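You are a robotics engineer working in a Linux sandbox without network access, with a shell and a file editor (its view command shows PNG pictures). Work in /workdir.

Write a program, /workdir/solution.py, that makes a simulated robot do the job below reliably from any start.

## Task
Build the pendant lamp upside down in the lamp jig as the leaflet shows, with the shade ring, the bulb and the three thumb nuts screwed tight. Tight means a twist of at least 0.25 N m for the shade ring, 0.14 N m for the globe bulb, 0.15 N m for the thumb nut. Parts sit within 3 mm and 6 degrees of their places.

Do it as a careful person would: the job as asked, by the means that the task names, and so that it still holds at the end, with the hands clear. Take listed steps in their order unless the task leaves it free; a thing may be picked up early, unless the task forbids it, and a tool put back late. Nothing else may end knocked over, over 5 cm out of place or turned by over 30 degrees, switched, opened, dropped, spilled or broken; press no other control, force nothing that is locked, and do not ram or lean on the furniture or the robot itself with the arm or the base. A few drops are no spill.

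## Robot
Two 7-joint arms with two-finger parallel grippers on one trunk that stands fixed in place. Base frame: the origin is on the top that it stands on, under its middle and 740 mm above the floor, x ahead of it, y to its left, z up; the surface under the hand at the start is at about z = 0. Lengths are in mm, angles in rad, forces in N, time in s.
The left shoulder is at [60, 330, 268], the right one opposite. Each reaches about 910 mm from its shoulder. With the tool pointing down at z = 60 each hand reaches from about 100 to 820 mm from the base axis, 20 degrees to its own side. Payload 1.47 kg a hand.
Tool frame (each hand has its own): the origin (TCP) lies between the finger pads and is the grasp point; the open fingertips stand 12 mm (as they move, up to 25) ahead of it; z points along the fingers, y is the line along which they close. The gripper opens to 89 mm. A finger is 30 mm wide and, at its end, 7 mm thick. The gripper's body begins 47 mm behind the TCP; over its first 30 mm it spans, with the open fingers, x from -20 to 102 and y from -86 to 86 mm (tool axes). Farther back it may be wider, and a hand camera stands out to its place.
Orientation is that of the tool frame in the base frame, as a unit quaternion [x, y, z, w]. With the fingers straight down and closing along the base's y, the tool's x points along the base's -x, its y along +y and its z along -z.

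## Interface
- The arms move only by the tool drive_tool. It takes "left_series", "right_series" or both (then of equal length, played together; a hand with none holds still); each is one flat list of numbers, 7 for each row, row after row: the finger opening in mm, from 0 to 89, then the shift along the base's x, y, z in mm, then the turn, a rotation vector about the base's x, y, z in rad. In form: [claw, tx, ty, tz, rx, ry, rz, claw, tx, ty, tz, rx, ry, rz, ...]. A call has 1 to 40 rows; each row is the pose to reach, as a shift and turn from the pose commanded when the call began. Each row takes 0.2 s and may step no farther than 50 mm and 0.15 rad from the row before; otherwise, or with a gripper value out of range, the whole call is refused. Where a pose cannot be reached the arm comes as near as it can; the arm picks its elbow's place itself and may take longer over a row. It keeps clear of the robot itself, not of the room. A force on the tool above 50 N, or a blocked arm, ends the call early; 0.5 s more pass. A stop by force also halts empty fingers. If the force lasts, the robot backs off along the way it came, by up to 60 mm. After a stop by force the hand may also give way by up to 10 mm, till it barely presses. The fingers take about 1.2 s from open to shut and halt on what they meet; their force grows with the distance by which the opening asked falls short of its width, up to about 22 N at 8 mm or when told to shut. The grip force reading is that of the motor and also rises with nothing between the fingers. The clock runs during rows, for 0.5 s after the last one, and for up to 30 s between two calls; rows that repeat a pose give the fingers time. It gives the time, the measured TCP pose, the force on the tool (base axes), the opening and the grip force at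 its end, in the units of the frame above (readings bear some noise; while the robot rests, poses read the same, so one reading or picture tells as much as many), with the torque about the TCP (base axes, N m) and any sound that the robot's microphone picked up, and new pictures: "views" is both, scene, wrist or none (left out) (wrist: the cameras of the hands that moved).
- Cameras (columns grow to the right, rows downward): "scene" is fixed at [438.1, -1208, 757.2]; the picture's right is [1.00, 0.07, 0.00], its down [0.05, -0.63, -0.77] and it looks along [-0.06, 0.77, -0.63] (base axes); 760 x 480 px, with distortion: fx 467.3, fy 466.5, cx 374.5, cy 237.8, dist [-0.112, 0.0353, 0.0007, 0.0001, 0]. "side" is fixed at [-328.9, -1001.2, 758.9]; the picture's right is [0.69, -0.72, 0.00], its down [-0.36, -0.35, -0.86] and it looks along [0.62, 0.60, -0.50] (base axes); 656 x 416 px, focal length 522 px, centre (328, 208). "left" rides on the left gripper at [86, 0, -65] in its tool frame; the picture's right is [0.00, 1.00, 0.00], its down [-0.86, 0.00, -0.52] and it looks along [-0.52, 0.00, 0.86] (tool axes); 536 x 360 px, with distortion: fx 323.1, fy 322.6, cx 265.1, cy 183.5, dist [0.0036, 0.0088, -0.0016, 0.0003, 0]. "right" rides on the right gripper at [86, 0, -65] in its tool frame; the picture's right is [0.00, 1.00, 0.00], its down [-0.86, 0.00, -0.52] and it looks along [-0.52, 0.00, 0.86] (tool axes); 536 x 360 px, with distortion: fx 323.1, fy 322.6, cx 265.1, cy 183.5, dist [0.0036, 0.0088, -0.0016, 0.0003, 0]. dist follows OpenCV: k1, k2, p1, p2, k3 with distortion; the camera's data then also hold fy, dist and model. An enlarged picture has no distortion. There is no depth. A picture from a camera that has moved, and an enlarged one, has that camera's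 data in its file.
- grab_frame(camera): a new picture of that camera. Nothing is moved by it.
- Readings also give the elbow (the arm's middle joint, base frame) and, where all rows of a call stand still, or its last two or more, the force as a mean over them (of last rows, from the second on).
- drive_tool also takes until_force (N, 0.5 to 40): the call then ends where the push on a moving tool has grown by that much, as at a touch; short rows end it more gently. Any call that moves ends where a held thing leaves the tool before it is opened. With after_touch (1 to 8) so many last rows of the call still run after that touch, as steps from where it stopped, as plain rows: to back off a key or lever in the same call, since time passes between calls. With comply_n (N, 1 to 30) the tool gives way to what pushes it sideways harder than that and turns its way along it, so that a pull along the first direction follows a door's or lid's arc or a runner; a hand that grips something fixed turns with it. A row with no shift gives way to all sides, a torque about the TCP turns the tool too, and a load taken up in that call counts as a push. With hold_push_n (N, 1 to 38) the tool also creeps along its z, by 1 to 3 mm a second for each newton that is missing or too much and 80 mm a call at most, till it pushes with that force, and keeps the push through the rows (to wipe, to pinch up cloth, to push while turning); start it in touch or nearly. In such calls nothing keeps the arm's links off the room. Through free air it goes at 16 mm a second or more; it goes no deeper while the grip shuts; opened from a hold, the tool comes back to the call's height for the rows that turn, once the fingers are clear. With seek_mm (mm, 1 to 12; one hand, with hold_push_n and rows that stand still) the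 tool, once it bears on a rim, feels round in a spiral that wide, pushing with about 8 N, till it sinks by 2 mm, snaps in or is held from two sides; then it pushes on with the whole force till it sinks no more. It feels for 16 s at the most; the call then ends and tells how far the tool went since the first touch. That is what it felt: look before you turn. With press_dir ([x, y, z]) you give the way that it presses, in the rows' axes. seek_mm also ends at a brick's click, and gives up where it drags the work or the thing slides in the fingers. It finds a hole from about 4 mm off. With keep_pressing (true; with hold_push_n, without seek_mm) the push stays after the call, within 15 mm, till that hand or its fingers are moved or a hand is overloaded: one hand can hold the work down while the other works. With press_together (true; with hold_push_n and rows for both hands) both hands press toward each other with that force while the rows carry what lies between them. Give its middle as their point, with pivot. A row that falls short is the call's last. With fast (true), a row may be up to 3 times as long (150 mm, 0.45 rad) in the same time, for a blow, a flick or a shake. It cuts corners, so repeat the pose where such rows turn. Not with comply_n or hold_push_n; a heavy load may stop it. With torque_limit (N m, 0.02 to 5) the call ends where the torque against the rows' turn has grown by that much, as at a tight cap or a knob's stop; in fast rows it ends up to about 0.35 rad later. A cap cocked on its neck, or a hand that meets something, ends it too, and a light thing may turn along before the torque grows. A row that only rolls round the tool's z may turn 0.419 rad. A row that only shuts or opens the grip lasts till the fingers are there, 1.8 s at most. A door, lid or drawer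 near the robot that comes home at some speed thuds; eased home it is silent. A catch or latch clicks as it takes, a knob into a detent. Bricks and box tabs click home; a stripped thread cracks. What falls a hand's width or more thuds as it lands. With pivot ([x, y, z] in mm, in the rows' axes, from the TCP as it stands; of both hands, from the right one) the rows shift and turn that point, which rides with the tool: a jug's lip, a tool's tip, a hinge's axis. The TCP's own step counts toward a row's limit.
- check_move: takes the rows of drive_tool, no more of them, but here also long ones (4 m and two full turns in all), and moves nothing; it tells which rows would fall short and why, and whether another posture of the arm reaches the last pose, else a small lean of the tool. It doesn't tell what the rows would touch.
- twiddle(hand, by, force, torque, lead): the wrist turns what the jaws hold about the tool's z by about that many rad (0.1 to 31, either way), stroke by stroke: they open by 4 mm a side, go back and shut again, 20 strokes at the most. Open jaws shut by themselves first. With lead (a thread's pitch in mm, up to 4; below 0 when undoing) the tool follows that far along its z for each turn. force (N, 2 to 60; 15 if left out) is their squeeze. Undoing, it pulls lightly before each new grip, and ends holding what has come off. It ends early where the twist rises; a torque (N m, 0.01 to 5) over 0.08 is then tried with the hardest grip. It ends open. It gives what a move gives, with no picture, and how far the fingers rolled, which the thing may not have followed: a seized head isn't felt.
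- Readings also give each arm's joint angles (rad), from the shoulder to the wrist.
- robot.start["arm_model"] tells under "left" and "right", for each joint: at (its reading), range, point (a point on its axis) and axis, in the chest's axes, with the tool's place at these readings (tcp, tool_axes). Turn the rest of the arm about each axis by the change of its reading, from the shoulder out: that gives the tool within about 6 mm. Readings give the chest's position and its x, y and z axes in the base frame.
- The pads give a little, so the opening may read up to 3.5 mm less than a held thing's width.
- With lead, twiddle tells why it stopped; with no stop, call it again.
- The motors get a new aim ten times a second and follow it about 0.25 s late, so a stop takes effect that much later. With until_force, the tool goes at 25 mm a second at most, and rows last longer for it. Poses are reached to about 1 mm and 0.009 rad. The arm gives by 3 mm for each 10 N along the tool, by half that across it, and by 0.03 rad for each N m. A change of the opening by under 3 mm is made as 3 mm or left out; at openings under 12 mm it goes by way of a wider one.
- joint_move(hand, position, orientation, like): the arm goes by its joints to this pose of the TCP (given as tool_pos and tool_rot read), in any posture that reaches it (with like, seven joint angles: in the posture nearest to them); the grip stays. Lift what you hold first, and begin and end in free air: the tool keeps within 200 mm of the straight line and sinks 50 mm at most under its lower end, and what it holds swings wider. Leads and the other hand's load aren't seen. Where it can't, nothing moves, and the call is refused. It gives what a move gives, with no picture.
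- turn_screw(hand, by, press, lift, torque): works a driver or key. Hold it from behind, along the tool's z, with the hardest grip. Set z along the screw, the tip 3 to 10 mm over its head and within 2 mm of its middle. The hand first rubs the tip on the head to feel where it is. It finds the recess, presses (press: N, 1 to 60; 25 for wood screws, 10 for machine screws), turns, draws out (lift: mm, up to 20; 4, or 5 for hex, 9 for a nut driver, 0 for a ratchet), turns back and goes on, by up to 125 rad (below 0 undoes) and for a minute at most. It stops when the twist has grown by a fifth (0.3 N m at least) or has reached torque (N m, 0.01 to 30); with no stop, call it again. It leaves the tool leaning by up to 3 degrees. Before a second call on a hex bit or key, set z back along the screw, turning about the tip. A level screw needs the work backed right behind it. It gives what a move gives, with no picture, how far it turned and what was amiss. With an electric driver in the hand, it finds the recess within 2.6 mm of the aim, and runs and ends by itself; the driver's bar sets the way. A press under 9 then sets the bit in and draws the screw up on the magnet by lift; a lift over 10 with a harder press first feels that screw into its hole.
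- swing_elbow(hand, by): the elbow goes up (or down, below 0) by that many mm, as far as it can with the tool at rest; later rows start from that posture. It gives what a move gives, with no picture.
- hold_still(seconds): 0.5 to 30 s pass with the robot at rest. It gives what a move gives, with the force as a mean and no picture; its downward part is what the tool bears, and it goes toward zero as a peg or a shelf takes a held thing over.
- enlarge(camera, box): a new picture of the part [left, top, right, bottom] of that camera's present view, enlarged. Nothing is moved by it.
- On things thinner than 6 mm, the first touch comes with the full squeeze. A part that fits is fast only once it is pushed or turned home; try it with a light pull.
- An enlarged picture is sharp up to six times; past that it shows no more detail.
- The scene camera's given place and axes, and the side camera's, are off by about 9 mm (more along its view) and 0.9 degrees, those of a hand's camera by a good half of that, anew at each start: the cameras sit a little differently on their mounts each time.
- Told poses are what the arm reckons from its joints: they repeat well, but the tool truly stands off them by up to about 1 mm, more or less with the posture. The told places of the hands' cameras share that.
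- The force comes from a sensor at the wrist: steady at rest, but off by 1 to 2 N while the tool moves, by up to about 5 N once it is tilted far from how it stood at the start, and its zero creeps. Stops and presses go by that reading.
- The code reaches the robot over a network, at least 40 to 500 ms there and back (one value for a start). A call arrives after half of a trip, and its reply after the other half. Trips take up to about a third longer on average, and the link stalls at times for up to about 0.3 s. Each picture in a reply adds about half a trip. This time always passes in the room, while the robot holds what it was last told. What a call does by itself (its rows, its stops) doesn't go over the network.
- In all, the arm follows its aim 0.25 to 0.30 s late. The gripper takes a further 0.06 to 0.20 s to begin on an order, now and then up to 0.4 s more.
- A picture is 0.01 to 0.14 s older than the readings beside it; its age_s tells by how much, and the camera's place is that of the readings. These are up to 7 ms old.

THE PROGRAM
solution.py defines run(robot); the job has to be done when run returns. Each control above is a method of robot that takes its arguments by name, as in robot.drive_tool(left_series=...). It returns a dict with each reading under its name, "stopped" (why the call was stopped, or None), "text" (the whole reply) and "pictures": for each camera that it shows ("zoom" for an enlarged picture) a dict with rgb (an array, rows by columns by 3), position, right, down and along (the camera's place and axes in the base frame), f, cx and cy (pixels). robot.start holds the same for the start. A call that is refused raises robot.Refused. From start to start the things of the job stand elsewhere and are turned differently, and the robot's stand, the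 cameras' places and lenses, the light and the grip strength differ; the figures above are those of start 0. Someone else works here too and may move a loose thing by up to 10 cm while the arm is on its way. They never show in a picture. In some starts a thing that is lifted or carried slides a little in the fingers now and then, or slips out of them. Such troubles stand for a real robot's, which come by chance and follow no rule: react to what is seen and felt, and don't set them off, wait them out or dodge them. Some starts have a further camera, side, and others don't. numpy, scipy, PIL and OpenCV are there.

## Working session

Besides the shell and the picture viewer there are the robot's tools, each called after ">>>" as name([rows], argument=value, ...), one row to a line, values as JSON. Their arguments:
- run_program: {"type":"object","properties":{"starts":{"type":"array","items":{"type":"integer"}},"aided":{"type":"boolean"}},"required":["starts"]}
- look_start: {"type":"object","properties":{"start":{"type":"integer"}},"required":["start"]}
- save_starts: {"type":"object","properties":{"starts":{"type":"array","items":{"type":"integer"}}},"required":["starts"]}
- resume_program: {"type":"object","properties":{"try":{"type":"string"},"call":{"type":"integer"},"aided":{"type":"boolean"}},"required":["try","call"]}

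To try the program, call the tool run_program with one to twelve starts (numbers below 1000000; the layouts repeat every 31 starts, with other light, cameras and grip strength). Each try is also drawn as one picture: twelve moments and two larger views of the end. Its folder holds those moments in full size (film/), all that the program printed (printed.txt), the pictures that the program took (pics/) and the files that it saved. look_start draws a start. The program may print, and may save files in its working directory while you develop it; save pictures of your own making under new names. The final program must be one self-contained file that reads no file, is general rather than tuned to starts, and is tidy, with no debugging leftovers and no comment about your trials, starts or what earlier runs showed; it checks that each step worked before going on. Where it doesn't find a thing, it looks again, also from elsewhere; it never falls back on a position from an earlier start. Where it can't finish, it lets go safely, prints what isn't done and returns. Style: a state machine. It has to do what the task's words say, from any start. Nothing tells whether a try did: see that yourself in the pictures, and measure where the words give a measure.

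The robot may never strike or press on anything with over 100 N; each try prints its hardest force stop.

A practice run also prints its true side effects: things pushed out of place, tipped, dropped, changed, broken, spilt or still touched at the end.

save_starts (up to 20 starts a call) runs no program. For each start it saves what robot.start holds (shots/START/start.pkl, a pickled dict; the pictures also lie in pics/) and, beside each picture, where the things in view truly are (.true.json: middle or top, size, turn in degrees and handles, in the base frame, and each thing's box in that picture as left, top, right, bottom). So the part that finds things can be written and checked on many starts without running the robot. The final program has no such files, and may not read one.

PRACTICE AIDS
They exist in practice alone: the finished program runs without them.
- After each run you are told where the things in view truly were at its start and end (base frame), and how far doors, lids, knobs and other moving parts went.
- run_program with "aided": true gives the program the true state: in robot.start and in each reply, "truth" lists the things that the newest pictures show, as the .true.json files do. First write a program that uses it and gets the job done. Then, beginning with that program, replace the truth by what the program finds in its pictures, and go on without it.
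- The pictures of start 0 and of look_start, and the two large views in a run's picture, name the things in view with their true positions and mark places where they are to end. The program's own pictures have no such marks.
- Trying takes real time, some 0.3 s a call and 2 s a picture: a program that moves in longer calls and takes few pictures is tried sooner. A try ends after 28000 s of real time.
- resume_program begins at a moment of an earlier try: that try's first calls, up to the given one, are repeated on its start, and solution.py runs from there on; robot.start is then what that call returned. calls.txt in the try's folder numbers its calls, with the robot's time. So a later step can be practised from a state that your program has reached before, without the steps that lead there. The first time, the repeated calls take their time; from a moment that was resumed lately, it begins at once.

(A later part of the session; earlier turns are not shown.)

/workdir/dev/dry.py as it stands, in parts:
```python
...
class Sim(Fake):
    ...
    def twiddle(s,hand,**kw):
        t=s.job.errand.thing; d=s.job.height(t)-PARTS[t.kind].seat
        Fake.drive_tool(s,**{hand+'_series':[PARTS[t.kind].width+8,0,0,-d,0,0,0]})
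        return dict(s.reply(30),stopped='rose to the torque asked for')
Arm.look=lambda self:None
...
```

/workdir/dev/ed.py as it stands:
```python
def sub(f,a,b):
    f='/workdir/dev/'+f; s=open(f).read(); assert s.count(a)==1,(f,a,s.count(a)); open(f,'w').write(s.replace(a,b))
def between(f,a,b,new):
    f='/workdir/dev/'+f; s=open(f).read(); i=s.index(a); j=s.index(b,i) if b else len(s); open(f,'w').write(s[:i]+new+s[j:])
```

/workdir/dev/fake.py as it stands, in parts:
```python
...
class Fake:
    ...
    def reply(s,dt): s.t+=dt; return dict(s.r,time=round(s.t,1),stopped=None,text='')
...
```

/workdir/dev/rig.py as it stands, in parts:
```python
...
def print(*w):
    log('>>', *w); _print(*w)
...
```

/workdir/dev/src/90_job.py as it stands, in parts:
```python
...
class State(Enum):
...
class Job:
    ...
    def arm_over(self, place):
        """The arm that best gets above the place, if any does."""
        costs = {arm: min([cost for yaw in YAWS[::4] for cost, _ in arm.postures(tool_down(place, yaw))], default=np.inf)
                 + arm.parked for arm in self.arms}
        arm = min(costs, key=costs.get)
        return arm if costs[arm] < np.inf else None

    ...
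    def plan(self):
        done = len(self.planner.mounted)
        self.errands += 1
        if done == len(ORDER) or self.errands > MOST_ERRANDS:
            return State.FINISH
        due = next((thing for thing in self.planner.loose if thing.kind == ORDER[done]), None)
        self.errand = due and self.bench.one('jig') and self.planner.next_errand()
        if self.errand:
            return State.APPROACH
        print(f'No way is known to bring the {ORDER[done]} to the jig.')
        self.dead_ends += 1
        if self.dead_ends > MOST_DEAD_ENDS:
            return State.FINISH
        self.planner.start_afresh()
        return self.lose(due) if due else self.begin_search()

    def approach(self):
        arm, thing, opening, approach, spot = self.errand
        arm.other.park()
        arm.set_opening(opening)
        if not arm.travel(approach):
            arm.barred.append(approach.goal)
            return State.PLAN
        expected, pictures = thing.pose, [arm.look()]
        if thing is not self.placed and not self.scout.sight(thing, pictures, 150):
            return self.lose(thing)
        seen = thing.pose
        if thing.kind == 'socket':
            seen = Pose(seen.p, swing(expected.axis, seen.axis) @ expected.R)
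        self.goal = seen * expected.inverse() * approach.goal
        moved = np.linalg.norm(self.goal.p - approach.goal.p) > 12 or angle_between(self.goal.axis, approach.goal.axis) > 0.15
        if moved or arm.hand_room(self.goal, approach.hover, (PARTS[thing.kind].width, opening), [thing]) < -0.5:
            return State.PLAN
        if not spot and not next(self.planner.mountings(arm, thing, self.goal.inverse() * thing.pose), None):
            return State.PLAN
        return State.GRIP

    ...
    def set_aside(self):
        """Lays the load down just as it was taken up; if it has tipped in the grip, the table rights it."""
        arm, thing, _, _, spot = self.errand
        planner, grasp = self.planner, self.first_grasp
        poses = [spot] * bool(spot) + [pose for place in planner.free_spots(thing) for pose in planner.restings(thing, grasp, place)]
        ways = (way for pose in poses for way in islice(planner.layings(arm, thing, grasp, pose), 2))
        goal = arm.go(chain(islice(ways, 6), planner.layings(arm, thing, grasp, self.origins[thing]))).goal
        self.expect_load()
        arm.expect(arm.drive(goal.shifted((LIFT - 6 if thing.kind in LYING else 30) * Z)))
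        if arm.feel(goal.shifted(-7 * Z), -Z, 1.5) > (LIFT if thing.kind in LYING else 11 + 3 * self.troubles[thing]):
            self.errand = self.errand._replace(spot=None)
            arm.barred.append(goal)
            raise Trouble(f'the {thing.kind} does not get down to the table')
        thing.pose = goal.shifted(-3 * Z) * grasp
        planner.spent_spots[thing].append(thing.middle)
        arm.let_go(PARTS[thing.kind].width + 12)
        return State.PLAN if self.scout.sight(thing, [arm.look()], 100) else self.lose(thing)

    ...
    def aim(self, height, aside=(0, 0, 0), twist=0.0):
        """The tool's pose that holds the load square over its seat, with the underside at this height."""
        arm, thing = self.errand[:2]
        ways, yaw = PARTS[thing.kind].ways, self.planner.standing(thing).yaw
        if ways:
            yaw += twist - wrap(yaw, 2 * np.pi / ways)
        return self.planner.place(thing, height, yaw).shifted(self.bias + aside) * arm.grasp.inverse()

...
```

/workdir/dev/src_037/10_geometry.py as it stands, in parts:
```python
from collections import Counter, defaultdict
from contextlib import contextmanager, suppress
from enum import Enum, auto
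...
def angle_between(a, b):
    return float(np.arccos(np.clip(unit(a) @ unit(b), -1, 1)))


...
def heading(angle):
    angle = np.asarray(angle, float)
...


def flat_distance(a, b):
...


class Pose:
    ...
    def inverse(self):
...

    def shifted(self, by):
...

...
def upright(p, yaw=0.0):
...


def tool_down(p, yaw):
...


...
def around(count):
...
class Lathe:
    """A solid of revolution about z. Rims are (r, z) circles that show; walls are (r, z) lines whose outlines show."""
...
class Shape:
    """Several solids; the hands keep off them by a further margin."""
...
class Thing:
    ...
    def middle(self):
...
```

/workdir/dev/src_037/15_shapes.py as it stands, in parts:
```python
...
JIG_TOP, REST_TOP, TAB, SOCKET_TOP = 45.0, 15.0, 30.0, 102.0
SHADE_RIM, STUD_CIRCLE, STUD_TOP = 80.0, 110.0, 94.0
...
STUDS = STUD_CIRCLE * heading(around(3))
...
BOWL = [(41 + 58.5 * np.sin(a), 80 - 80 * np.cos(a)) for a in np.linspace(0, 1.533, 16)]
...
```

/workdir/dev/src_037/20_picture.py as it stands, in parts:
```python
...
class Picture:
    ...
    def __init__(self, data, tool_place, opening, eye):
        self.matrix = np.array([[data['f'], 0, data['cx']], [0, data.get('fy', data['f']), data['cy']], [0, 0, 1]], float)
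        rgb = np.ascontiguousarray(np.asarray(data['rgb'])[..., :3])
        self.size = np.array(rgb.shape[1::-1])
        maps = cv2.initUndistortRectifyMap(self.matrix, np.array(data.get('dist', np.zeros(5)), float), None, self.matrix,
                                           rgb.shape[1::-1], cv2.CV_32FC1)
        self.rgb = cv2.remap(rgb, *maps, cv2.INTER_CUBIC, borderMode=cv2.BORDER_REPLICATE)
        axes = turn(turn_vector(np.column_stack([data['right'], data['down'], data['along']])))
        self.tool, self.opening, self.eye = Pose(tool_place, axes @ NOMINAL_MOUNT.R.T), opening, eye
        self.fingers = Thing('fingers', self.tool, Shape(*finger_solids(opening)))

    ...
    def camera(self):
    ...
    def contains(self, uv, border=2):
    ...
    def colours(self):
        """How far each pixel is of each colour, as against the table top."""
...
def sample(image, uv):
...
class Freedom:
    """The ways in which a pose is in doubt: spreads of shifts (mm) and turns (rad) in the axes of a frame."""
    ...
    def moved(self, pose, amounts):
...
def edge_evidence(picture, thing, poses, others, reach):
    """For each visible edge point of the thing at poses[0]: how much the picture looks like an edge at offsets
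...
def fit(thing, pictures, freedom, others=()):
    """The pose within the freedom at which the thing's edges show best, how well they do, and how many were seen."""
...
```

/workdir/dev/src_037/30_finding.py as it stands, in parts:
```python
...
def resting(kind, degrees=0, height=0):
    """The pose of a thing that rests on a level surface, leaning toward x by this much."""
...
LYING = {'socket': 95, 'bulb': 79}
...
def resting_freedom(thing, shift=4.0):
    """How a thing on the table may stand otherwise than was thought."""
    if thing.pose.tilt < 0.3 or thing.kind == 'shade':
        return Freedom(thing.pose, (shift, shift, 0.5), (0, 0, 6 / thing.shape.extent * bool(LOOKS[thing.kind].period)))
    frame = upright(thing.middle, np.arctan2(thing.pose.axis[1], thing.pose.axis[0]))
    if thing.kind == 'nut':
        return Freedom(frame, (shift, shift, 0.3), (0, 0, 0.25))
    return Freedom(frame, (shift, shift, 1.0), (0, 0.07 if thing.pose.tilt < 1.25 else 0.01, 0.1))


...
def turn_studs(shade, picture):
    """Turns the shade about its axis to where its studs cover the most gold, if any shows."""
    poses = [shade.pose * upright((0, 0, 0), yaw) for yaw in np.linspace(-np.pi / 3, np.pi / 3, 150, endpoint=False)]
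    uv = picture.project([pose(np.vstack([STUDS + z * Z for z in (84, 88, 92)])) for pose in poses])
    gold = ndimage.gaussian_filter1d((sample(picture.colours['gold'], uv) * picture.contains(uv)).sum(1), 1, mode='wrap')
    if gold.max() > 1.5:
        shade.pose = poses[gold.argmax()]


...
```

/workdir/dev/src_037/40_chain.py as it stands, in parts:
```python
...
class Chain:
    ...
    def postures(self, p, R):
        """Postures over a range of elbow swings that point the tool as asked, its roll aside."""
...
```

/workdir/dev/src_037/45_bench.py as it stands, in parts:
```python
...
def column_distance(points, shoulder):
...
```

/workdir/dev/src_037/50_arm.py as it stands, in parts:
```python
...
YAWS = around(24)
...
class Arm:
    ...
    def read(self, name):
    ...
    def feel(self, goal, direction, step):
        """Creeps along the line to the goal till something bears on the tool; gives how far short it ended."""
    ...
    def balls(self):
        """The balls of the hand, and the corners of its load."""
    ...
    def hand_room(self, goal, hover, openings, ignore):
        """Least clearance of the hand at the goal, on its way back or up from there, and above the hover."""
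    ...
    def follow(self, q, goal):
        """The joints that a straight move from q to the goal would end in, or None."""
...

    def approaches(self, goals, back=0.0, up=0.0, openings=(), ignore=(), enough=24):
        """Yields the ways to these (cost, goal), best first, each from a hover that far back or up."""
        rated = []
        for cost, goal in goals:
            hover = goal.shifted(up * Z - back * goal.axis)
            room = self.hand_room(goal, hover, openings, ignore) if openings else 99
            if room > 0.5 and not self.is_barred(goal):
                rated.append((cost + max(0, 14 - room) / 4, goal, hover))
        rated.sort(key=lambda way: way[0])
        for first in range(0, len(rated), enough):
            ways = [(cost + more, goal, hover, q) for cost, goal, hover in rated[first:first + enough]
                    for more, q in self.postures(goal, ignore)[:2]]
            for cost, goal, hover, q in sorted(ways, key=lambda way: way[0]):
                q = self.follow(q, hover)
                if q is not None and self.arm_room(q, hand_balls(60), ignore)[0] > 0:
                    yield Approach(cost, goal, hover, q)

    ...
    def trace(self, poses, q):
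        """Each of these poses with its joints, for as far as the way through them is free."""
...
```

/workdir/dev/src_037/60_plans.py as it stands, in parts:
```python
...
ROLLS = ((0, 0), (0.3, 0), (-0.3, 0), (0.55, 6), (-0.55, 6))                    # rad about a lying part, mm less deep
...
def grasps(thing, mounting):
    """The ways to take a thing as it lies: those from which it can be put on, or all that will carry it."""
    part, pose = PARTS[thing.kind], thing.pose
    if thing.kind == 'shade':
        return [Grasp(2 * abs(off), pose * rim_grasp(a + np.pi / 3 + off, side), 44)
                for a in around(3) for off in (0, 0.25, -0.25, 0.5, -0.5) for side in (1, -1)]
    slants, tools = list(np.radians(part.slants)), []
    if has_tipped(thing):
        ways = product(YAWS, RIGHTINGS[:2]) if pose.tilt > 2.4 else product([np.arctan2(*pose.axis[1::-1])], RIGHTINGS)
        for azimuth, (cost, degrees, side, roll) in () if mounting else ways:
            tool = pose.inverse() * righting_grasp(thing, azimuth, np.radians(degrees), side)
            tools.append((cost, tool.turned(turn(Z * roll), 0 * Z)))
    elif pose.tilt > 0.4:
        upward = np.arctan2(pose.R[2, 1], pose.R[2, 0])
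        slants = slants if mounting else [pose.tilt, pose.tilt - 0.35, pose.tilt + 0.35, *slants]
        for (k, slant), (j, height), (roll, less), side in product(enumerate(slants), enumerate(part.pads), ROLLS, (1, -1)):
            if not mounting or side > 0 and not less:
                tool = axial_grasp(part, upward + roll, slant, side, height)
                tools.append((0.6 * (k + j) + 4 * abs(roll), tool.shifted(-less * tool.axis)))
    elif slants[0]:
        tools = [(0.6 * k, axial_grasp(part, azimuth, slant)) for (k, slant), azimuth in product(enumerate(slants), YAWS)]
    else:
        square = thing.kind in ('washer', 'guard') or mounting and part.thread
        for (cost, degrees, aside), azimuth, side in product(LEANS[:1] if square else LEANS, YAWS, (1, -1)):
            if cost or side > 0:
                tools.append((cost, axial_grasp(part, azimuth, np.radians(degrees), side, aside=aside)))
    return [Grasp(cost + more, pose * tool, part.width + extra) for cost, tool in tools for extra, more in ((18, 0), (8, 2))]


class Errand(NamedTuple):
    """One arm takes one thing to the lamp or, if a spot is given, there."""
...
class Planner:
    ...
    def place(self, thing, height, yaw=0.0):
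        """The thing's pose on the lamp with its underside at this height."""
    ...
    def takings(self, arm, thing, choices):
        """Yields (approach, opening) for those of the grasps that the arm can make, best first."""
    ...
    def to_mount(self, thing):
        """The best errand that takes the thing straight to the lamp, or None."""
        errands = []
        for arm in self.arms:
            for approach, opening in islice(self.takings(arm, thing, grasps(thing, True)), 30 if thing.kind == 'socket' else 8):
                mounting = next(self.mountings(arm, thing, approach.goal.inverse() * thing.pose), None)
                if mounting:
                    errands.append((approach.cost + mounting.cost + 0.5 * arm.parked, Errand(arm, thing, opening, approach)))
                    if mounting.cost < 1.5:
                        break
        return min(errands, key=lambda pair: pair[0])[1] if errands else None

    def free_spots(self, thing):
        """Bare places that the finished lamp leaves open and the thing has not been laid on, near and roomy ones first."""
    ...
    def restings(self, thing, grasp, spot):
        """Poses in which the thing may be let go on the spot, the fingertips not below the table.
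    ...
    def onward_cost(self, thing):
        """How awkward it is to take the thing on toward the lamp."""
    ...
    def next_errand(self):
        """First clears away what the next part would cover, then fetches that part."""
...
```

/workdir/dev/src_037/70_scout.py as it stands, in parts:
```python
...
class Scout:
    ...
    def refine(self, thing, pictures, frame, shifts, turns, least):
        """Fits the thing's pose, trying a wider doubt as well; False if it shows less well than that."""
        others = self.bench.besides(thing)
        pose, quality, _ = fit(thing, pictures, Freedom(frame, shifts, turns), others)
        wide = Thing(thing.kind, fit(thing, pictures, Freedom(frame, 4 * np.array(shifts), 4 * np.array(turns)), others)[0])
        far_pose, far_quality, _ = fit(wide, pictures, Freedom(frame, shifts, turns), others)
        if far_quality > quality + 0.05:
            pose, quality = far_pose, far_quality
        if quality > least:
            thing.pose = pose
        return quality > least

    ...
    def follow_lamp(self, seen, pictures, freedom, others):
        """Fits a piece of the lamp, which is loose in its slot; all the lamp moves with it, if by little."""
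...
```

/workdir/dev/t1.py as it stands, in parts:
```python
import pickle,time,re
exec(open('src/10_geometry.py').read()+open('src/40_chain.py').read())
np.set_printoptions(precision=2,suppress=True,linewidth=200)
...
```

```bash
cd /workdir/dev; python3 - <<'EOF'
exec(open('/workdir/dev/ed.py').read())
sub('src/90_job.py',"""        self.errand = due and self.bench.one('jig') and self.planner.next_errand()
""","""        bases_known = all(self.bench.one(part.onto) for part in PARTS.values())
        self.errand = self.planner.next_errand() if due and bases_known else None
""")
sub('src/10_geometry.py',"from collections import Counter, defaultdict\n",'''"""Builds the pendant lamp upside down in its jig.

The hands' cameras survey the bench, and models of the things are fitted to the edges in their pictures. A state
machine (Job) then takes the parts in the leaflet's order: it clears away what the growing lamp would cover, fetches
the part, measures it in the grip, lowers it by feel, looks at how it sits and, if it has a thread, screws it tight.
"""
from collections import Counter, defaultdict
''')
sub('dry.py',"return dict(s.reply(30),stopped='rose to the torque asked for')","return dict(s.reply(30),stopped='rose to the torque asked for',**{'fingers rolled':0.0})")
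EOF
./mk.sh final; python3 -m pyflakes ../solution.py 2>&1 | head; python3 -m pycodestyle --max-line-length=130 ../solution.py 2>&1 | head; awk 'length>120{print FILENAME":"FNR":"length}' src/*.py | wc -l; awk 'length>125{print FILENAME":"FNR": "$0}' src/*.py; cat src/40_chain.py | head -60
```

```text
python3.13: No module named pyflakes
python3.13: No module named pycodestyle
43
src/15_shapes.py:36:     'socket': Shape(Lathe([(0, TAB), (23.6, TAB), (24.8, 31), (24.8, 34.7), (23.6, 36), (19.1, 36), (19.1, 99.7), (17.5, SOCKET_TOP),
src/15_shapes.py:38:                           [(19, 99.6), (13.9, SOCKET_TOP), (13.9, 79.5), (5.1, 79.5), (24.8, 34.7), (24.8, 31), (19.1, 36), (23.6, TAB)],
src/15_shapes.py:40:                     Plate([(-13.05, TAB), (-13.05, 3.5), (-9.6, 0), (9.6, 0), (13.05, 3.5), (13.05, TAB)], 5.8, (13.4, 7.1))),
src/15_shapes.py:48:     'shade': Shape(Lathe([(19.7, 0)] + BOWL + [(120, 77), (120, 80), (98, 80)] + [(r - 1.5, z + 2 - z / 40) for r, z in BOWL[::-1]]
src/15_shapes.py:50:                    *(Lathe([(0, 80), (3, 80), (3, 93), (2, STUD_TOP), (0, STUD_TOP)], [(2.8, 93.3)], [[(3, 81), (3, 93)]], at)
src/15_shapes.py:59:                    *(Wire(98.2 * np.sin(ARCH) * heading(a + np.pi / 6) + (2 + 50 * np.cos(ARCH)) * Z, 1.45) for a in around(6)),
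src/20_picture.py:136:         evidence, moves = (np.vstack(part) for part in zip(*(edge_evidence(p, thing, poses, others, reach) for p in pictures)))
src/20_picture.py:153:     return freedom.moved(thing.pose, amounts), float(ndimage.maximum_filter1d(evidence, 3, axis=1)[rows, index].mean()), len(rows)
src/30_finding.py:33:     'shade': Looks([('black', (0, 0, 79.5), 140)] + [('gold', stud + 88 * Z, 12) for stud in STUDS], [Pose()], 2 * np.pi / 3),
src/30_finding.py:41:     'socket': Looks([('white', (0, 0, 92), 27), ('white', (0, 0, 58), 27), ('black', (0, 0, 33), 32), ('black', (0, 0, 14), 22)],
src/50_arm.py:205:         return any(np.linalg.norm(goal.p - bar.p) < 5 and np.allclose(goal.R, bar.R, atol=0.4) and goal.axis @ bar.axis > 0.99
src/60_plans.py:205:             for approach, opening in islice(self.takings(arm, thing, grasps(thing, True)), 30 if thing.kind == 'socket' else 8):
src/60_plans.py:216:         across = [other.middle[1] for other in self.bench.things] + [lamp[1] - 380, min(lamp[1] + 330, self.bench.left_bound - 190)]
src/60_plans.py:248:         takings = [(arm, *taking) for arm in self.arms for taking in islice(self.takings(arm, thing, grasps(thing, False)), 1)]
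src/60_plans.py:256:                     cost = max(laying.cost, self.onward_cost(thing), approach.cost - takings[0][1].cost) if laying else np.inf
src/70_scout.py:100:         self.follow_lamp(base, pictures, Freedom(base.pose * upright(part.entry * Z), (1.5, 1.5, 0.5), turns), self.bench.things)
src/90_job.py:132:         moved = np.linalg.norm(self.goal.p - approach.goal.p) > 12 or angle_between(self.goal.axis, approach.goal.axis) > 0.15
src/90_job.py:170:         poses = [spot] * bool(spot) + [pose for place in planner.free_spots(thing) for pose in planner.restings(thing, grasp, place)]
src/90_job.py:234:         return [(0 * Z, twist) for twist in twists] + [(size * heading(arm.pose.yaw + k * np.pi / 3), 0) for k in (0, 3, 1, 4, 2, 5)]


# ---------------------------------------------------------------------------
# Kinematics and the bulk of an arm
# ---------------------------------------------------------------------------

WIDE = 88.8
LINK_BALLS = 10


def tip_reach(opening):
    """How far the fingertips stand ahead of the TCP; the fingers ride on 55 mm links."""
    return 11.0 + np.sqrt(55.0 ** 2 - (35.5 - (WIDE - opening) / 2) ** 2) - 42.0


def finger_solids(opening):
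    half, tip = opening / 2, tip_reach(opening)
    return [Slab((-15.5, side * half, tip - back), (15.5, side * (half + thick), tip - front))
            for side in (1, -1) for thick, front, back in ((7.3, 0, 16), (13, 16, 40), (30, 40, 75))]


@cache
def hand_balls(opening):
    """Balls (x, y, z, radius) in the tool frame that fill the fingers, the body and the camera."""
    half, tip = opening / 2, tip_reach(opening)
    balls = [(x, side * (half + out), tip - back, radius) for side in (1, -1)
             for out, back, radius, span in ((3.6, 3.6, 3.7, 12.5), (3.6, 10, 3.7, 12.5), (6, 20, 6.5, 9.5),
                                             (6, 32, 7, 9), (11, 46, 10, 8), (26, 61, 13, 6))
             for x in np.linspace(-span, span, 5 if radius < 5 else 3)]
    balls += [(x, side * (half + out), tip - 0.5, 0) for x, side, out in product((-15, 15), (1, -1), (0, 6.5))]
    balls += [(0, y, -68, 21) for y in (-30, 0, 30)] + [(0, y, -95, 30) for y in (-28, 28)]
    balls += [(0, 0, -125, 43), (0, 0, -165, 46), (55, 0, -100, 10), (72, 0, -88, 10), (-43, 0, -92, 19)]
    balls += [(x, y, z, 13) for y in (-9, 9) for x, z in ((86, -67), (93, -80))]
    return np.array(balls, float)


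class Chain:
    """Kinematics of one arm; every method takes a batch of joint vectors."""

    def __init__(self, model, chest):
        self.limits = np.array(model['range'])
        self.zero = np.array(model['at'])
        self.axes = unit(np.array(model['axis']) @ chest.R.T)
        self.points = chest(model['point'])
        self.tcp = chest(model['tcp'])
        self.tool = turn(turn_vector(chest.R @ np.array(model['tool_axes']).T))
        self.crosses = [np.cross(axis, np.eye(3)).T for axis in self.axes]
        self.shoulder = self.points[1]

    def forward(self, q):
        """Tool places, tool axes, joint places and joint axes."""
        q = np.atleast_2d(q) - self.zero
        R, shift = np.tile(np.eye(3), (len(q), 1, 1)), np.zeros((len(q), 3))
        points, axes = [], []
        for i, cross in enumerate(self.crosses):
            points.append(R @ self.points[i] + shift)
            axes.append(R @ self.axes[i])
            angle = q[:, i, None, None]
            R = R @ (np.eye(3) + np.sin(angle) * cross + (1 - np.cos(angle)) * (cross @ cross))
            shift = points[-1] - R @ self.points[i]
```

```bash
cd /workdir/dev; awk 'length>120 && length<=125{print FILENAME":"FNR": "$0}' src/*.py | sed 's/^src.//'; sed -n 36,41p src/15_shapes.py
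```

```text
10_geometry.py:223:             lines += [(a + side * self.half * Y, b + side * self.half * Y) for side in (1, -1) if facing or side in faces]
20_picture.py:20:         self.matrix = np.array([[data['f'], 0, data['cx']], [0, data.get('fy', data['f']), data['cy']], [0, 0, 1]], float)
20_picture.py:23:         maps = cv2.initUndistortRectifyMap(self.matrix, np.array(data.get('dist', np.zeros(5)), float), None, self.matrix,
20_picture.py:75:             t, end = np.maximum(along - half, 0.8), np.minimum(along + half, np.linalg.norm(self.camera.p - points, axis=1))
30_finding.py:34:     'guard': Looks([('gold', (0, 0, KNOB_TOP), 25)] + [('gold', eye + 3 * Z, 25) for eye in STUDS], [Pose()], 2 * np.pi / 3),
30_finding.py:134:     gold = ndimage.gaussian_filter1d((sample(picture.colours['gold'], uv) * picture.contains(uv)).sum(1), 1, mode='wrap')
45_bench.py:55:         free = np.min([mast_distance(points), *(column_distance(points, shoulder) for shoulder in self.shoulders)], 0) > 10
50_arm.py:148:         return np.hstack([links, balls[:, :3] @ frame.transpose(0, 2, 1) + place[:, None]]), np.append(radii, balls[:, 3])
50_arm.py:187:                 + np.maximum(0, np.abs(q[:, 4]) - 1.0) + max(0, 300 - flat_distance(goal.p, self.other.chain.shoulder)) / 35)
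50_arm.py:270:         return self.trace(step + [corner.shifted(Z * d) for d in np.arange(0, max(420 - corner.p[2], 1), 15)], q)[len(step):]
50_arm.py:289:         return sorted((q for q in found if self.chain.slack(q).min() > 0.08), key=lambda q: abs(q[2]) + abs(q[4]) / 2)[:24]
50_arm.py:334:         """Brings the tool to the approach's hover, in straight lines if a swing is refused; False if there is no way."""
60_plans.py:105:         for (k, slant), (j, height), (roll, less), side in product(enumerate(slants), enumerate(part.pads), ROLLS, (1, -1)):
60_plans.py:110:         tools = [(0.6 * k, axial_grasp(part, azimuth, slant)) for (k, slant), azimuth in product(enumerate(slants), YAWS)]
60_plans.py:116:     return [Grasp(cost + more, pose * tool, part.width + extra) for cost, tool in tools for extra, more in ((18, 0), (8, 2))]
60_plans.py:174:         """What the hand need not keep off as it puts the thing on: by a stud, the fingers pass between the guard's wires."""
60_plans.py:208:                     errands.append((approach.cost + mounting.cost + 0.5 * arm.parked, Errand(arm, thing, opening, approach)))
60_plans.py:214:         """Bare places that the finished lamp leaves open and the thing has not been laid on, near and roomy ones first."""
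60_plans.py:234:             rest = resting(thing.kind, LYING.get(thing.kind, 90)) * upright((0, 0, 0), np.pi - np.arctan2(hand[1], hand[0]))
70_scout.py:24:                 allowed &= (np.abs(view.points[..., 1] - jig.pose.p[1]) < 620) & (view.points[..., 0] < jig.pose.p[0] + 280)
70_scout.py:59:         wide = Thing(thing.kind, fit(thing, pictures, Freedom(frame, 4 * np.array(shifts), 4 * np.array(turns)), others)[0])
90_job.py:82:         costs = {arm: min([cost for yaw in YAWS[::4] for cost, _ in arm.postures(tool_down(place, yaw))], default=np.inf)
90_job.py:211:         if room < -2 or arm.follow(arm.joints, goal) is None or angle_between(self.first_grasp.axis, arm.grasp.axis) > 0.45:
90_job.py:240:         arm.feel(self.aim(height, *nudge), -Z, 0.7 if thing.kind == 'shade' or self.height(thing) - height < 15 else 1.5)
    'socket': Shape(Lathe([(0, TAB), (23.6, TAB), (24.8, 31), (24.8, 34.7), (23.6, 36), (19.1, 36), (19.1, 99.7), (17.5, SOCKET_TOP),
                           (13.9, SOCKET_TOP), (13.9, 79.5), (0, 79.5)],
                          [(19, 99.6), (13.9, SOCKET_TOP), (13.9, 79.5), (5.1, 79.5), (24.8, 34.7), (24.8, 31), (19.1, 36), (23.6, TAB)],
                          [[(19.1, 37), (19.1, 81)], [(18.9, 84), (18.9, 99)]]),
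                    Plate([(-13.05, TAB), (-13.05, 3.5), (-9.6, 0), (9.6, 0), (13.05, 3.5), (13.05, TAB)], 5.8, (13.4, 7.1))),
    'sleeve': Shape(tube(19.45, 27.05, 32, 0.6)),
```

```bash
cd /workdir/dev; cat src/*.py > /tmp/before.py; python3 - <<'EOF'
import re,glob
# (file, text at which the line is broken); the rest is aligned under the innermost open bracket
breaks=[('10_geometry','if facing or side in faces]'),
('20_picture',"[0, 0, 1]], float)"),('20_picture','None, self.matrix,\n'),
('30_finding',"[Pose()], 2 * np.pi / 3),\n    'guard'"),('30_finding',"[Pose()], 2 * np.pi / 3),\n    'block'"),
('30_finding',"('black', (0, 0, 33), 32)"),('30_finding',"1, mode='wrap')"),
('45_bench','*(column_distance(points, shoulder) for shoulder in self.shoulders)], 0) > 10'),
('50_arm','and goal.axis @ bar.axis > 0.99\n'),('50_arm','+ max(0, 300 - flat_distance(goal.p, self.other.chain.shoulder)) / 35)'),
('50_arm','key=lambda q: abs(q[2]) + abs(q[4]) / 2)[:24]'),
('60_plans','ROLLS, (1, -1)):'),('60_plans','for (k, slant), azimuth in product(enumerate(slants), YAWS)]'),
('60_plans','for cost, tool in tools for extra, more in'),('60_plans','Errand(arm, thing, opening, approach)))'),
('60_plans','for taking in islice(self.takings(arm, thing, grasps(thing, False)), 1)]'),
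('70_scout','self.bench.things)\n        if thing.kind == \'nut\''),
('90_job','default=np.inf)\n                 + arm.parked'),('90_job','for pose in planner.restings(thing, grasp, place)]'),
('15_shapes','(19.1, 36), (19.1, 99.7)'),('15_shapes','(24.8, 31), (19.1, 36), (23.6, TAB)]'),('15_shapes','5.8, (13.4, 7.1))'),
('15_shapes','+ [(r - 1.5, z + 2 - z / 40)'),('15_shapes','[(2.8, 93.3)], [[(3, 81)'),('15_shapes','for a in around(6)),')]
for name,at in breaks:
    f=f'src/{name}.py'; s=open(f).read(); assert s.count(at)==1,(name,at,s.count(at)); i=s.index(at)
    stack=[]; col=0; j=0; quote=None
    start=s.rfind('\n\n',0,i)
    for j in range(start,i):
        c=s[j]; col=j-s.rfind('\n',0,j)
        if c in '([{': stack.append(col)
        elif c in ')]}' and stack: stack.pop()
    assert stack,(name,at)
    open(f,'w').write(s[:i].rstrip(' ')+'\n'+' '*stack[-1]+s[i:])
exec(open('/workdir/dev/ed.py').read())
sub('src/50_arm.py','''"""Brings the tool to the approach's hover, in straight lines if a swing is refused; False if there is no way."""''','''"""Brings the tool to the hover, in straight lines if a swing is refused; False if there is no way."""''')
sub('src/60_plans.py','''"""What the hand need not keep off as it puts the thing on: by a stud, the fingers pass between the guard's wires."""''','''"""What the hand need not keep off as it puts the thing on: at a stud it passes between the guard's wires."""''')
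sub('src/60_plans.py','''"""Bare places that the finished lamp leaves open and the thing has not been laid on, near and roomy ones first."""''','''"""Bare places clear of the finished lamp and not yet tried for the thing, near and roomy ones first."""''')
EOF
cat > astsame.py <<'EOF'
import ast,sys
def norm(f):
    t=ast.parse(open(f).read())
    for n in ast.walk(t):
        if isinstance(n,(ast.Module,ast.ClassDef,ast.FunctionDef)) and ast.get_docstring(n) is not None: n.body=n.body[1:]
    return ast.dump(t)
print('same' if norm(sys.argv[1])==norm(sys.argv[2]) else 'DIFFERENT')
EOF
cat src/*.py > /tmp/after.py; python3 astsame.py /tmp/before.py /tmp/after.py; diff /tmp/before.py /tmp/after.py | grep "^>" | cut -c3-; echo; awk 'length>120{print FILENAME":"FNR}' src/*.py | tr '\n' ' '
```

```text
same
            lines += [(a + side * self.half * Y, b + side * self.half * Y) for side in (1, -1)
                      if facing or side in faces]
    'socket': Shape(Lathe([(0, TAB), (23.6, TAB), (24.8, 31), (24.8, 34.7), (23.6, 36),
                           (19.1, 36), (19.1, 99.7), (17.5, SOCKET_TOP),
                          [(19, 99.6), (13.9, SOCKET_TOP), (13.9, 79.5), (5.1, 79.5), (24.8, 34.7),
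                           (24.8, 31), (19.1, 36), (23.6, TAB)],
                    Plate([(-13.05, TAB), (-13.05, 3.5), (-9.6, 0), (9.6, 0), (13.05, 3.5), (13.05, TAB)],
                          5.8, (13.4, 7.1))),
    'shade': Shape(Lathe([(19.7, 0)] + BOWL + [(120, 77), (120, 80), (98, 80)]
                         + [(r - 1.5, z + 2 - z / 40) for r, z in BOWL[::-1]]
                   *(Lathe([(0, 80), (3, 80), (3, 93), (2, STUD_TOP), (0, STUD_TOP)],
                           [(2.8, 93.3)], [[(3, 81), (3, 93)]], at)
                   *(Wire(98.2 * np.sin(ARCH) * heading(a + np.pi / 6) + (2 + 50 * np.cos(ARCH)) * Z, 1.45)
                     for a in around(6)),
        self.matrix = np.array([[data['f'], 0, data['cx']], [0, data.get('fy', data['f']), data['cy']],
                                [0, 0, 1]], float)
        maps = cv2.initUndistortRectifyMap(self.matrix, np.array(data.get('dist', np.zeros(5)), float),
                                           None, self.matrix,
    'shade': Looks([('black', (0, 0, 79.5), 140)] + [('gold', stud + 88 * Z, 12) for stud in STUDS],
                   [Pose()], 2 * np.pi / 3),
    'guard': Looks([('gold', (0, 0, KNOB_TOP), 25)] + [('gold', eye + 3 * Z, 25) for eye in STUDS],
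                   [Pose()], 2 * np.pi / 3),
    'socket': Looks([('white', (0, 0, 92), 27), ('white', (0, 0, 58), 27),
                     ('black', (0, 0, 33), 32), ('black', (0, 0, 14), 22)],
    gold = ndimage.gaussian_filter1d((sample(picture.colours['gold'], uv) * picture.contains(uv)).sum(1),
                                     1, mode='wrap')
        free = np.min([mast_distance(points),
                       *(column_distance(points, shoulder) for shoulder in self.shoulders)], 0) > 10
                + np.maximum(0, np.abs(q[:, 4]) - 1.0)
                + max(0, 300 - flat_distance(goal.p, self.other.chain.shoulder)) / 35)
        return any(np.linalg.norm(goal.p - bar.p) < 5 and np.allclose(goal.R, bar.R, atol=0.4)
                   and goal.axis @ bar.axis > 0.99
        return sorted((q for q in found if self.chain.slack(q).min() > 0.08),
                      key=lambda q: abs(q[2]) + abs(q[4]) / 2)[:24]
        """Brings the tool to the hover, in straight lines if a swing is refused; False if there is no way."""
        for (k, slant), (j, height), (roll, less), side in product(enumerate(slants), enumerate(part.pads),
                                                                   ROLLS, (1, -1)):
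        tools = [(0.6 * k, axial_grasp(part, azimuth, slant))
                 for (k, slant), azimuth in product(enumerate(slants), YAWS)]
    return [Grasp(cost + more, pose * tool, part.width + extra)
            for cost, tool in tools for extra, more in ((18, 0), (8, 2))]
        """What the hand need not keep off as it puts the thing on: at a stud it passes between the guard's wires."""
                    errands.append((approach.cost + mounting.cost + 0.5 * arm.parked,
                                    Errand(arm, thing, opening, approach)))
        """Bare places clear of the finished lamp and not yet tried for the thing, near and roomy ones first."""
        takings = [(arm, *taking) for arm in self.arms
                   for taking in islice(self.takings(arm, thing, grasps(thing, False)), 1)]
        self.follow_lamp(base, pictures, Freedom(base.pose * upright(part.entry * Z), (1.5, 1.5, 0.5), turns),
                         self.bench.things)
        costs = {arm: min([cost for yaw in YAWS[::4] for cost, _ in arm.postures(tool_down(place, yaw))],
                          default=np.inf)
        poses = [spot] * bool(spot) + [pose for place in planner.free_spots(thing)
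                                       for pose in planner.restings(thing, grasp, place)]

src/20_picture.py:77 src/20_picture.py:138 src/20_picture.py:155 src/50_arm.py:148 src/50_arm.py:272 src/60_plans.py:208 src/60_plans.py:220 src/60_plans.py:238 src/60_plans.py:261 src/70_scout.py:24 src/70_scout.py:59 src/90_job.py:133 src/90_job.py:213 src/90_job.py:236 src/90_job.py:242 
```

```bash
cd /workdir/dev; python3 - <<'EOF'
exec(open('/workdir/dev/ed.py').read())
between('src/15_shapes.py',"    'socket': Shape(Lathe(","                          [[(19.1, 37)","""    'socket': Shape(Lathe([(0, TAB), (23.6, TAB), (24.8, 31), (24.8, 34.7), (23.6, 36), (19.1, 36), (19.1, 99.7),
                           (17.5, SOCKET_TOP), (13.9, SOCKET_TOP), (13.9, 79.5), (0, 79.5)],
                          [(19, 99.6), (13.9, SOCKET_TOP), (13.9, 79.5), (5.1, 79.5), (24.8, 34.7), (24.8, 31),
                           (19.1, 36), (23.6, TAB)],
""")
between('src/15_shapes.py',"                         + [(r - 1.5, z + 2","    'stud'","""                         + [(r - 1.5, z + 2 - z / 40) for r, z in BOWL[::-1]] + [(19.7, 2)],
                         [(98, 80), (120, 80), (19.7, 2)], [BOWL]),
                   *(Lathe([(0, 80), (3, 80), (3, 93), (2, STUD_TOP), (0, STUD_TOP)],
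                           [(2.8, 93.3)], [[(3, 81), (3, 93)]], at) for at in STUDS)),
""")
between('src/20_picture.py',"        self.matrix = np.array([[data['f']","        self.rgb = cv2.remap","""        fx, fy, distortion = data['f'], data.get('fy', data['f']), np.array(data.get('dist', np.zeros(5)), float)
        self.matrix = np.array([[fx, 0, data['cx']], [0, fy, data['cy']], [0, 0, 1]], float)
        rgb = np.ascontiguousarray(np.asarray(data['rgb'])[..., :3])
        self.size = np.array(rgb.shape[1::-1])
        maps = cv2.initUndistortRectifyMap(self.matrix, distortion, None, self.matrix, rgb.shape[1::-1], cv2.CV_32FC1)
""")
sub('src/20_picture.py',"""            t, end = np.maximum(along - half, 0.8), np.minimum(along + half, np.linalg.norm(self.camera.p - points, axis=1))
""","""            t = np.maximum(along - half, 0.8)
            end = np.minimum(along + half, np.linalg.norm(self.camera.p - points, axis=1))
""")
sub('src/20_picture.py',"""        evidence, moves = (np.vstack(part) for part in zip(*(edge_evidence(p, thing, poses, others, reach) for p in pictures)))
""","""        evidence, moves = map(np.vstack, zip(*(edge_evidence(p, thing, poses, others, reach) for p in pictures)))
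""")
sub('src/20_picture.py',"""    return freedom.moved(thing.pose, amounts), float(ndimage.maximum_filter1d(evidence, 3, axis=1)[rows, index].mean()), len(rows)
""","""    quality = float(ndimage.maximum_filter1d(evidence, 3, axis=1)[rows, index].mean())
    return freedom.moved(thing.pose, amounts), quality, len(rows)
""")
between('src/30_finding.py',"    gold = ndimage.gaussian_filter1d((sample","    if gold.max()","""    gold = (sample(picture.colours['gold'], uv) * picture.contains(uv)).sum(1)
    gold = ndimage.gaussian_filter1d(gold, 1, mode='wrap')
""")
sub('src/50_arm.py',"""        return np.hstack([links, balls[:, :3] @ frame.transpose(0, 2, 1) + place[:, None]]), np.append(radii, balls[:, 3])
""","""        hand = balls[:, :3] @ frame.transpose(0, 2, 1) + place[:, None]
        return np.hstack([links, hand]), np.append(radii, balls[:, 3])
""")
between('src/50_arm.py',"        return any(np.linalg.norm(goal.p - bar.p) < 5","\n    def approaches","""        return any(np.linalg.norm(goal.p - bar.p) < 5 and np.allclose(goal.R, bar.R, atol=0.4)
                   and goal.axis @ bar.axis > 0.99 for bar in self.barred)
""")
sub('src/50_arm.py',"""        return self.trace(step + [corner.shifted(Z * d) for d in np.arange(0, max(420 - corner.p[2], 1), 15)], q)[len(step):]
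""","""        rise = [corner.shifted(Z * d) for d in np.arange(0, max(420 - corner.p[2], 1), 15)]
        return self.trace(step + rise, q)[len(step):]
""")
between('src/60_plans.py',"        for (k, slant), (j, height), (roll, less), side in product(","            if not mounting or side > 0","""        ways = product(enumerate(slants), enumerate(part.pads), ROLLS, (1, -1))
        for (k, slant), (j, height), (roll, less), side in ways:
""")
sub('src/60_plans.py',"""        errands = []
        for arm in self.arms:
            for approach, opening in islice(self.takings(arm, thing, grasps(thing, True)), 30 if thing.kind == 'socket' else 8):
""","""        errands, most = [], 30 if thing.kind == 'socket' else 8
        for arm in self.arms:
            for approach, opening in islice(self.takings(arm, thing, grasps(thing, True)), most):
""")
between('src/60_plans.py',"                    errands.append((approach.cost + mounting.cost","                    if mounting.cost < 1.5","""                    cost = approach.cost + mounting.cost + 0.5 * arm.parked
                    errands.append((cost, Errand(arm, thing, opening, approach)))
""")
sub('src/60_plans.py',"""        across = [other.middle[1] for other in self.bench.things] + [lamp[1] - 380, min(lamp[1] + 330, self.bench.left_bound - 190)]
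""","""        across = [other.middle[1] for other in self.bench.things]
        across += [lamp[1] - 380, min(lamp[1] + 330, self.bench.left_bound - 190)]
""")
sub('src/60_plans.py',"""            rest = resting(thing.kind, LYING.get(thing.kind, 90)) * upright((0, 0, 0), np.pi - np.arctan2(hand[1], hand[0]))
""","""            hand_on_top = upright((0, 0, 0), np.pi - np.arctan2(hand[1], hand[0]))
            rest = resting(thing.kind, LYING.get(thing.kind, 90)) * hand_on_top
""")
sub('src/60_plans.py',"""                    cost = max(laying.cost, self.onward_cost(thing), approach.cost - takings[0][1].cost) if laying else np.inf
                if cost < np.inf:
                    yield cost, Errand(arm, thing, opening, approach, pose)
""","""                    cost = max(laying.cost, self.onward_cost(thing)) if laying else np.inf
                if cost < np.inf:
                    yield max(cost, approach.cost - takings[0][1].cost), Errand(arm, thing, opening, approach, pose)
""")
sub('src/70_scout.py',"""                allowed &= (np.abs(view.points[..., 1] - jig.pose.p[1]) < 620) & (view.points[..., 0] < jig.pose.p[0] + 280)
""","""                ahead, aside, _ = np.moveaxis(view.points - jig.pose.p, -1, 0)
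                allowed &= (np.abs(aside) < 620) & (ahead < 280)
""")
sub('src/70_scout.py',"""        pose, quality, _ = fit(thing, pictures, Freedom(frame, shifts, turns), others)
        wide = Thing(thing.kind, fit(thing, pictures, Freedom(frame, 4 * np.array(shifts), 4 * np.array(turns)), others)[0])
        far_pose, far_quality, _ = fit(wide, pictures, Freedom(frame, shifts, turns), others)
""","""        narrow, wide = Freedom(frame, shifts, turns), Freedom(frame, 4 * np.array(shifts), 4 * np.array(turns))
        pose, quality, _ = fit(thing, pictures, narrow, others)
        rough = Thing(thing.kind, fit(thing, pictures, wide, others)[0])
        far_pose, far_quality, _ = fit(rough, pictures, narrow, others)
""")
between('src/70_scout.py',"        self.follow_lamp(base, pictures, Freedom(base.pose","        if thing.kind == 'nut':\n            stud","""        freedom = Freedom(base.pose * upright(part.entry * Z), (1.5, 1.5, 0.5), turns)
        self.follow_lamp(base, pictures, freedom, self.bench.things)
""")
between('src/90_job.py',"        costs = {arm: min([cost for yaw","        arm = min(costs","""        goals = [tool_down(place, yaw) for yaw in YAWS[::4]]
        costs = {arm: min([cost for goal in goals for cost, _ in arm.postures(goal)], default=np.inf) + arm.parked
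                 for arm in self.arms}
""")
sub('src/90_job.py',"""        moved = np.linalg.norm(self.goal.p - approach.goal.p) > 12 or angle_between(self.goal.axis, approach.goal.axis) > 0.15
        if moved or arm.hand_room(""","""        if np.linalg.norm(self.goal.p - approach.goal.p) > 12 or angle_between(self.goal.axis, approach.goal.axis) > 0.15:
            return State.PLAN
        if arm.hand_room(""")
sub('src/90_job.py',"""        self.goal = seen * expected.inverse() * approach.goal
        if np.linalg.norm(self.goal.p - approach.goal.p) > 12 or angle_between(self.goal.axis, approach.goal.axis) > 0.15:
            return State.PLAN
        if arm.hand_room(self.goal, approach.hover,""","""        goal = self.goal = seen * expected.inverse() * approach.goal
        if np.linalg.norm(goal.p - approach.goal.p) > 12 or angle_between(goal.axis, approach.goal.axis) > 0.15:
            return State.PLAN
        if arm.hand_room(goal, approach.hover,""")
sub('src/90_job.py',"arm, thing, self.goal.inverse() * thing.pose), None)","arm, thing, goal.inverse() * thing.pose), None)")
between('src/90_job.py',"        poses = [spot] * bool(spot)","        ways = (way for pose in poses","""        poses = [spot] if spot else []
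        poses += [pose for place in planner.free_spots(thing) for pose in planner.restings(thing, grasp, place)]
""")
sub('src/90_job.py',"""        if room < -2 or arm.follow(arm.joints, goal) is None or angle_between(self.first_grasp.axis, arm.grasp.axis) > 0.45:
""","""        tipped = angle_between(self.first_grasp.axis, arm.grasp.axis) > 0.45
        if tipped or room < -2 or arm.follow(arm.joints, goal) is None:
""")
sub('src/90_job.py',"""        return [(0 * Z, twist) for twist in twists] + [(size * heading(arm.pose.yaw + k * np.pi / 3), 0) for k in (0, 3, 1, 4, 2, 5)]
""","""        shifts = [size * heading(arm.pose.yaw + k * np.pi / 3) for k in (0, 3, 1, 4, 2, 5)]
        return [(0 * Z, twist) for twist in twists] + [(shift, 0) for shift in shifts]
""")
sub('src/90_job.py',"""        arm.feel(self.aim(height, *nudge), -Z, 0.7 if thing.kind == 'shade' or self.height(thing) - height < 15 else 1.5)
""","""        step = 0.7 if thing.kind == 'shade' or self.height(thing) - height < 15 else 1.5
        arm.feel(self.aim(height, *nudge), -Z, step)
""")
EOF
awk 'length>120{print FILENAME":"FNR": "$0}' src/*.py; cat > unused.py <<'EOF'
import ast,re,collections
s=open('/workdir/solution.py').read(); t=ast.parse(s)
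used=collections.Counter([n.id for n in ast.walk(t) if isinstance(n,ast.Name) and isinstance(n.ctx,ast.Load)]+[n.attr for n in ast.walk(t) if isinstance(n,ast.Attribute) and isinstance(n.ctx,ast.Load)])
names={n.name for n in ast.walk(t) if isinstance(n,(ast.FunctionDef,ast.ClassDef))}|{a.asname or a.name for n in ast.walk(t) if isinstance(n,(ast.Import,ast.ImportFrom)) for a in n.names}|{n.id for b in t.body if isinstance(b,ast.Assign) for n in ast.walk(b) if isinstance(n,ast.Name) and isinstance(n.ctx,ast.Store)}|{n.attr for n in ast.walk(t) if isinstance(n,ast.Attribute) and isinstance(n.ctx,ast.Store)}
print('unused',sorted(n for n in names if not used[n]))
for f in ast.walk(t):
    if isinstance(f,ast.FunctionDef):
        st={n.id for n in ast.walk(f) if isinstance(n,ast.Name) and isinstance(n.ctx,ast.Store)}|{a.arg for a in f.args.args}; ld={n.id for n in ast.walk(f) if isinstance(n,ast.Name) and isinstance(n.ctx,ast.Load)}
        if st-ld-{'_','self'}: print(f.name,st-ld-{'_','self'})
EOF
./mk.sh final; python3 unused.py; sed -n 60,120p src/40_chain.py
```

```text
unused ['__call__', '__init__', '__mul__', 'align', 'check', 'finish', 'grip', 'insert', 'plan', 'recover', 'screw', 'search', 'survey']
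edges {'eye'}
grip {'opening'}
            shift = points[-1] - R @ self.points[i]
        return R @ self.tcp + shift, R @ self.tool, np.stack(points, 1), np.stack(axes, 1)

    def solve(self, q, p, R, free, roll=True, rounds=30):
        """Least joint motion toward the poses; gives the joints and which of them arrived."""
        q = np.array(q, float)
        for _ in range(rounds):
            place, frame, points, axes = self.forward(q)
            if roll:
                spin, spins = turn_vector(R @ frame.transpose(0, 2, 1)), axes
            else:
                along = frame[:, :, 2]
                spin = np.cross(along, R[..., 2])
                spins = axes - along[:, None] * (axes * along[:, None]).sum(-1, keepdims=True)
            error = np.hstack([p - place, 300 * spin])
            miss = np.linalg.norm(error, axis=1)
            if miss.max() < 0.05:
                break
            J = np.concatenate([np.cross(axes, place[:, None] - points), 300 * spins], 2)[:, free]
            normal = J @ J.transpose(0, 2, 1) + 40 * np.eye(len(free))
            step = np.linalg.solve(normal, J @ error[..., None])[..., 0]
            q[:, free] += step / np.maximum(1, np.abs(step).max(1, keepdims=True) / 0.5)
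        return q, (miss < 0.5) & ((frame[:, :, 2] * R[..., 2]).sum(-1) > 0)

    def postures(self, p, R):
        """Postures over a range of elbow swings that point the tool as asked, its roll aside."""
        sense = self.axes[0, 2]
        bearing = np.arctan2(p[1] - self.shoulder[1], p[0] - self.shoulder[0])
        bends = (0.0,) if R[2, 2] < -0.95 else (0.0, 1.3, -1.3)
        seeds = [(sense * bearing - 0.8 * swivel, -0.2, swivel, 2.0, bend, 1.3, 0.0)
                 for swivel in np.linspace(-1.25, 1.25, 11) for bend in bends]
        q, arrived = self.solve(seeds, p, R, [0, 1, 3, 4, 5], roll=False)
        q[:, [0, 4]] = wrap(q[:, [0, 4]])
        q = q[arrived & (self.slack(q)[:, :6].min(1) > 0.06) & (q[:, 1] > -1.0)]
        return q[np.unique(np.round(q, 1), axis=0, return_index=True)[1]]

    def rolled(self, q, R):
        """The same postures with the last joint set so that the tool has the axes R."""
        _, frame, _, axes = self.forward(q)
        q = q.copy()
        sine = (np.cross(frame[:, :, 0], R[:, 0]) * axes[:, 6]).sum(1)
        q[:, 6] = wrap(q[:, 6] + np.arctan2(sine, frame[:, :, 0] @ R[:, 0]))
        return q

    def slack(self, q):
        return np.minimum(q - self.limits[:, 0], self.limits[:, 1] - q)

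    def link_balls(self, q):
        """Centres (posture, ball, 3) and radii of balls that fill the links."""
        place, frame, points, axes = self.forward(q)
        shoulder, elbow, wrist = points[:, 1], points[:, 3], points[:, 4]
        forearm = axes[:, 4] * np.sign(((wrist - elbow) * axes[:, 4]).sum(1, keepdims=True))
        centres = [shoulder + (points[:, 2] - shoulder) * t for t in (0.35, 0.7)] + [elbow]
        centres += [wrist - forearm * back for back in (320, 240, 160, 80, 0)]
        centres += [place - frame[:, :, 2] * back for back in (247, 200)]
        return np.stack(centres, 1), np.array([75, 70, 85, 70, 55, 55, 60, 70, 62, 50], float)
```

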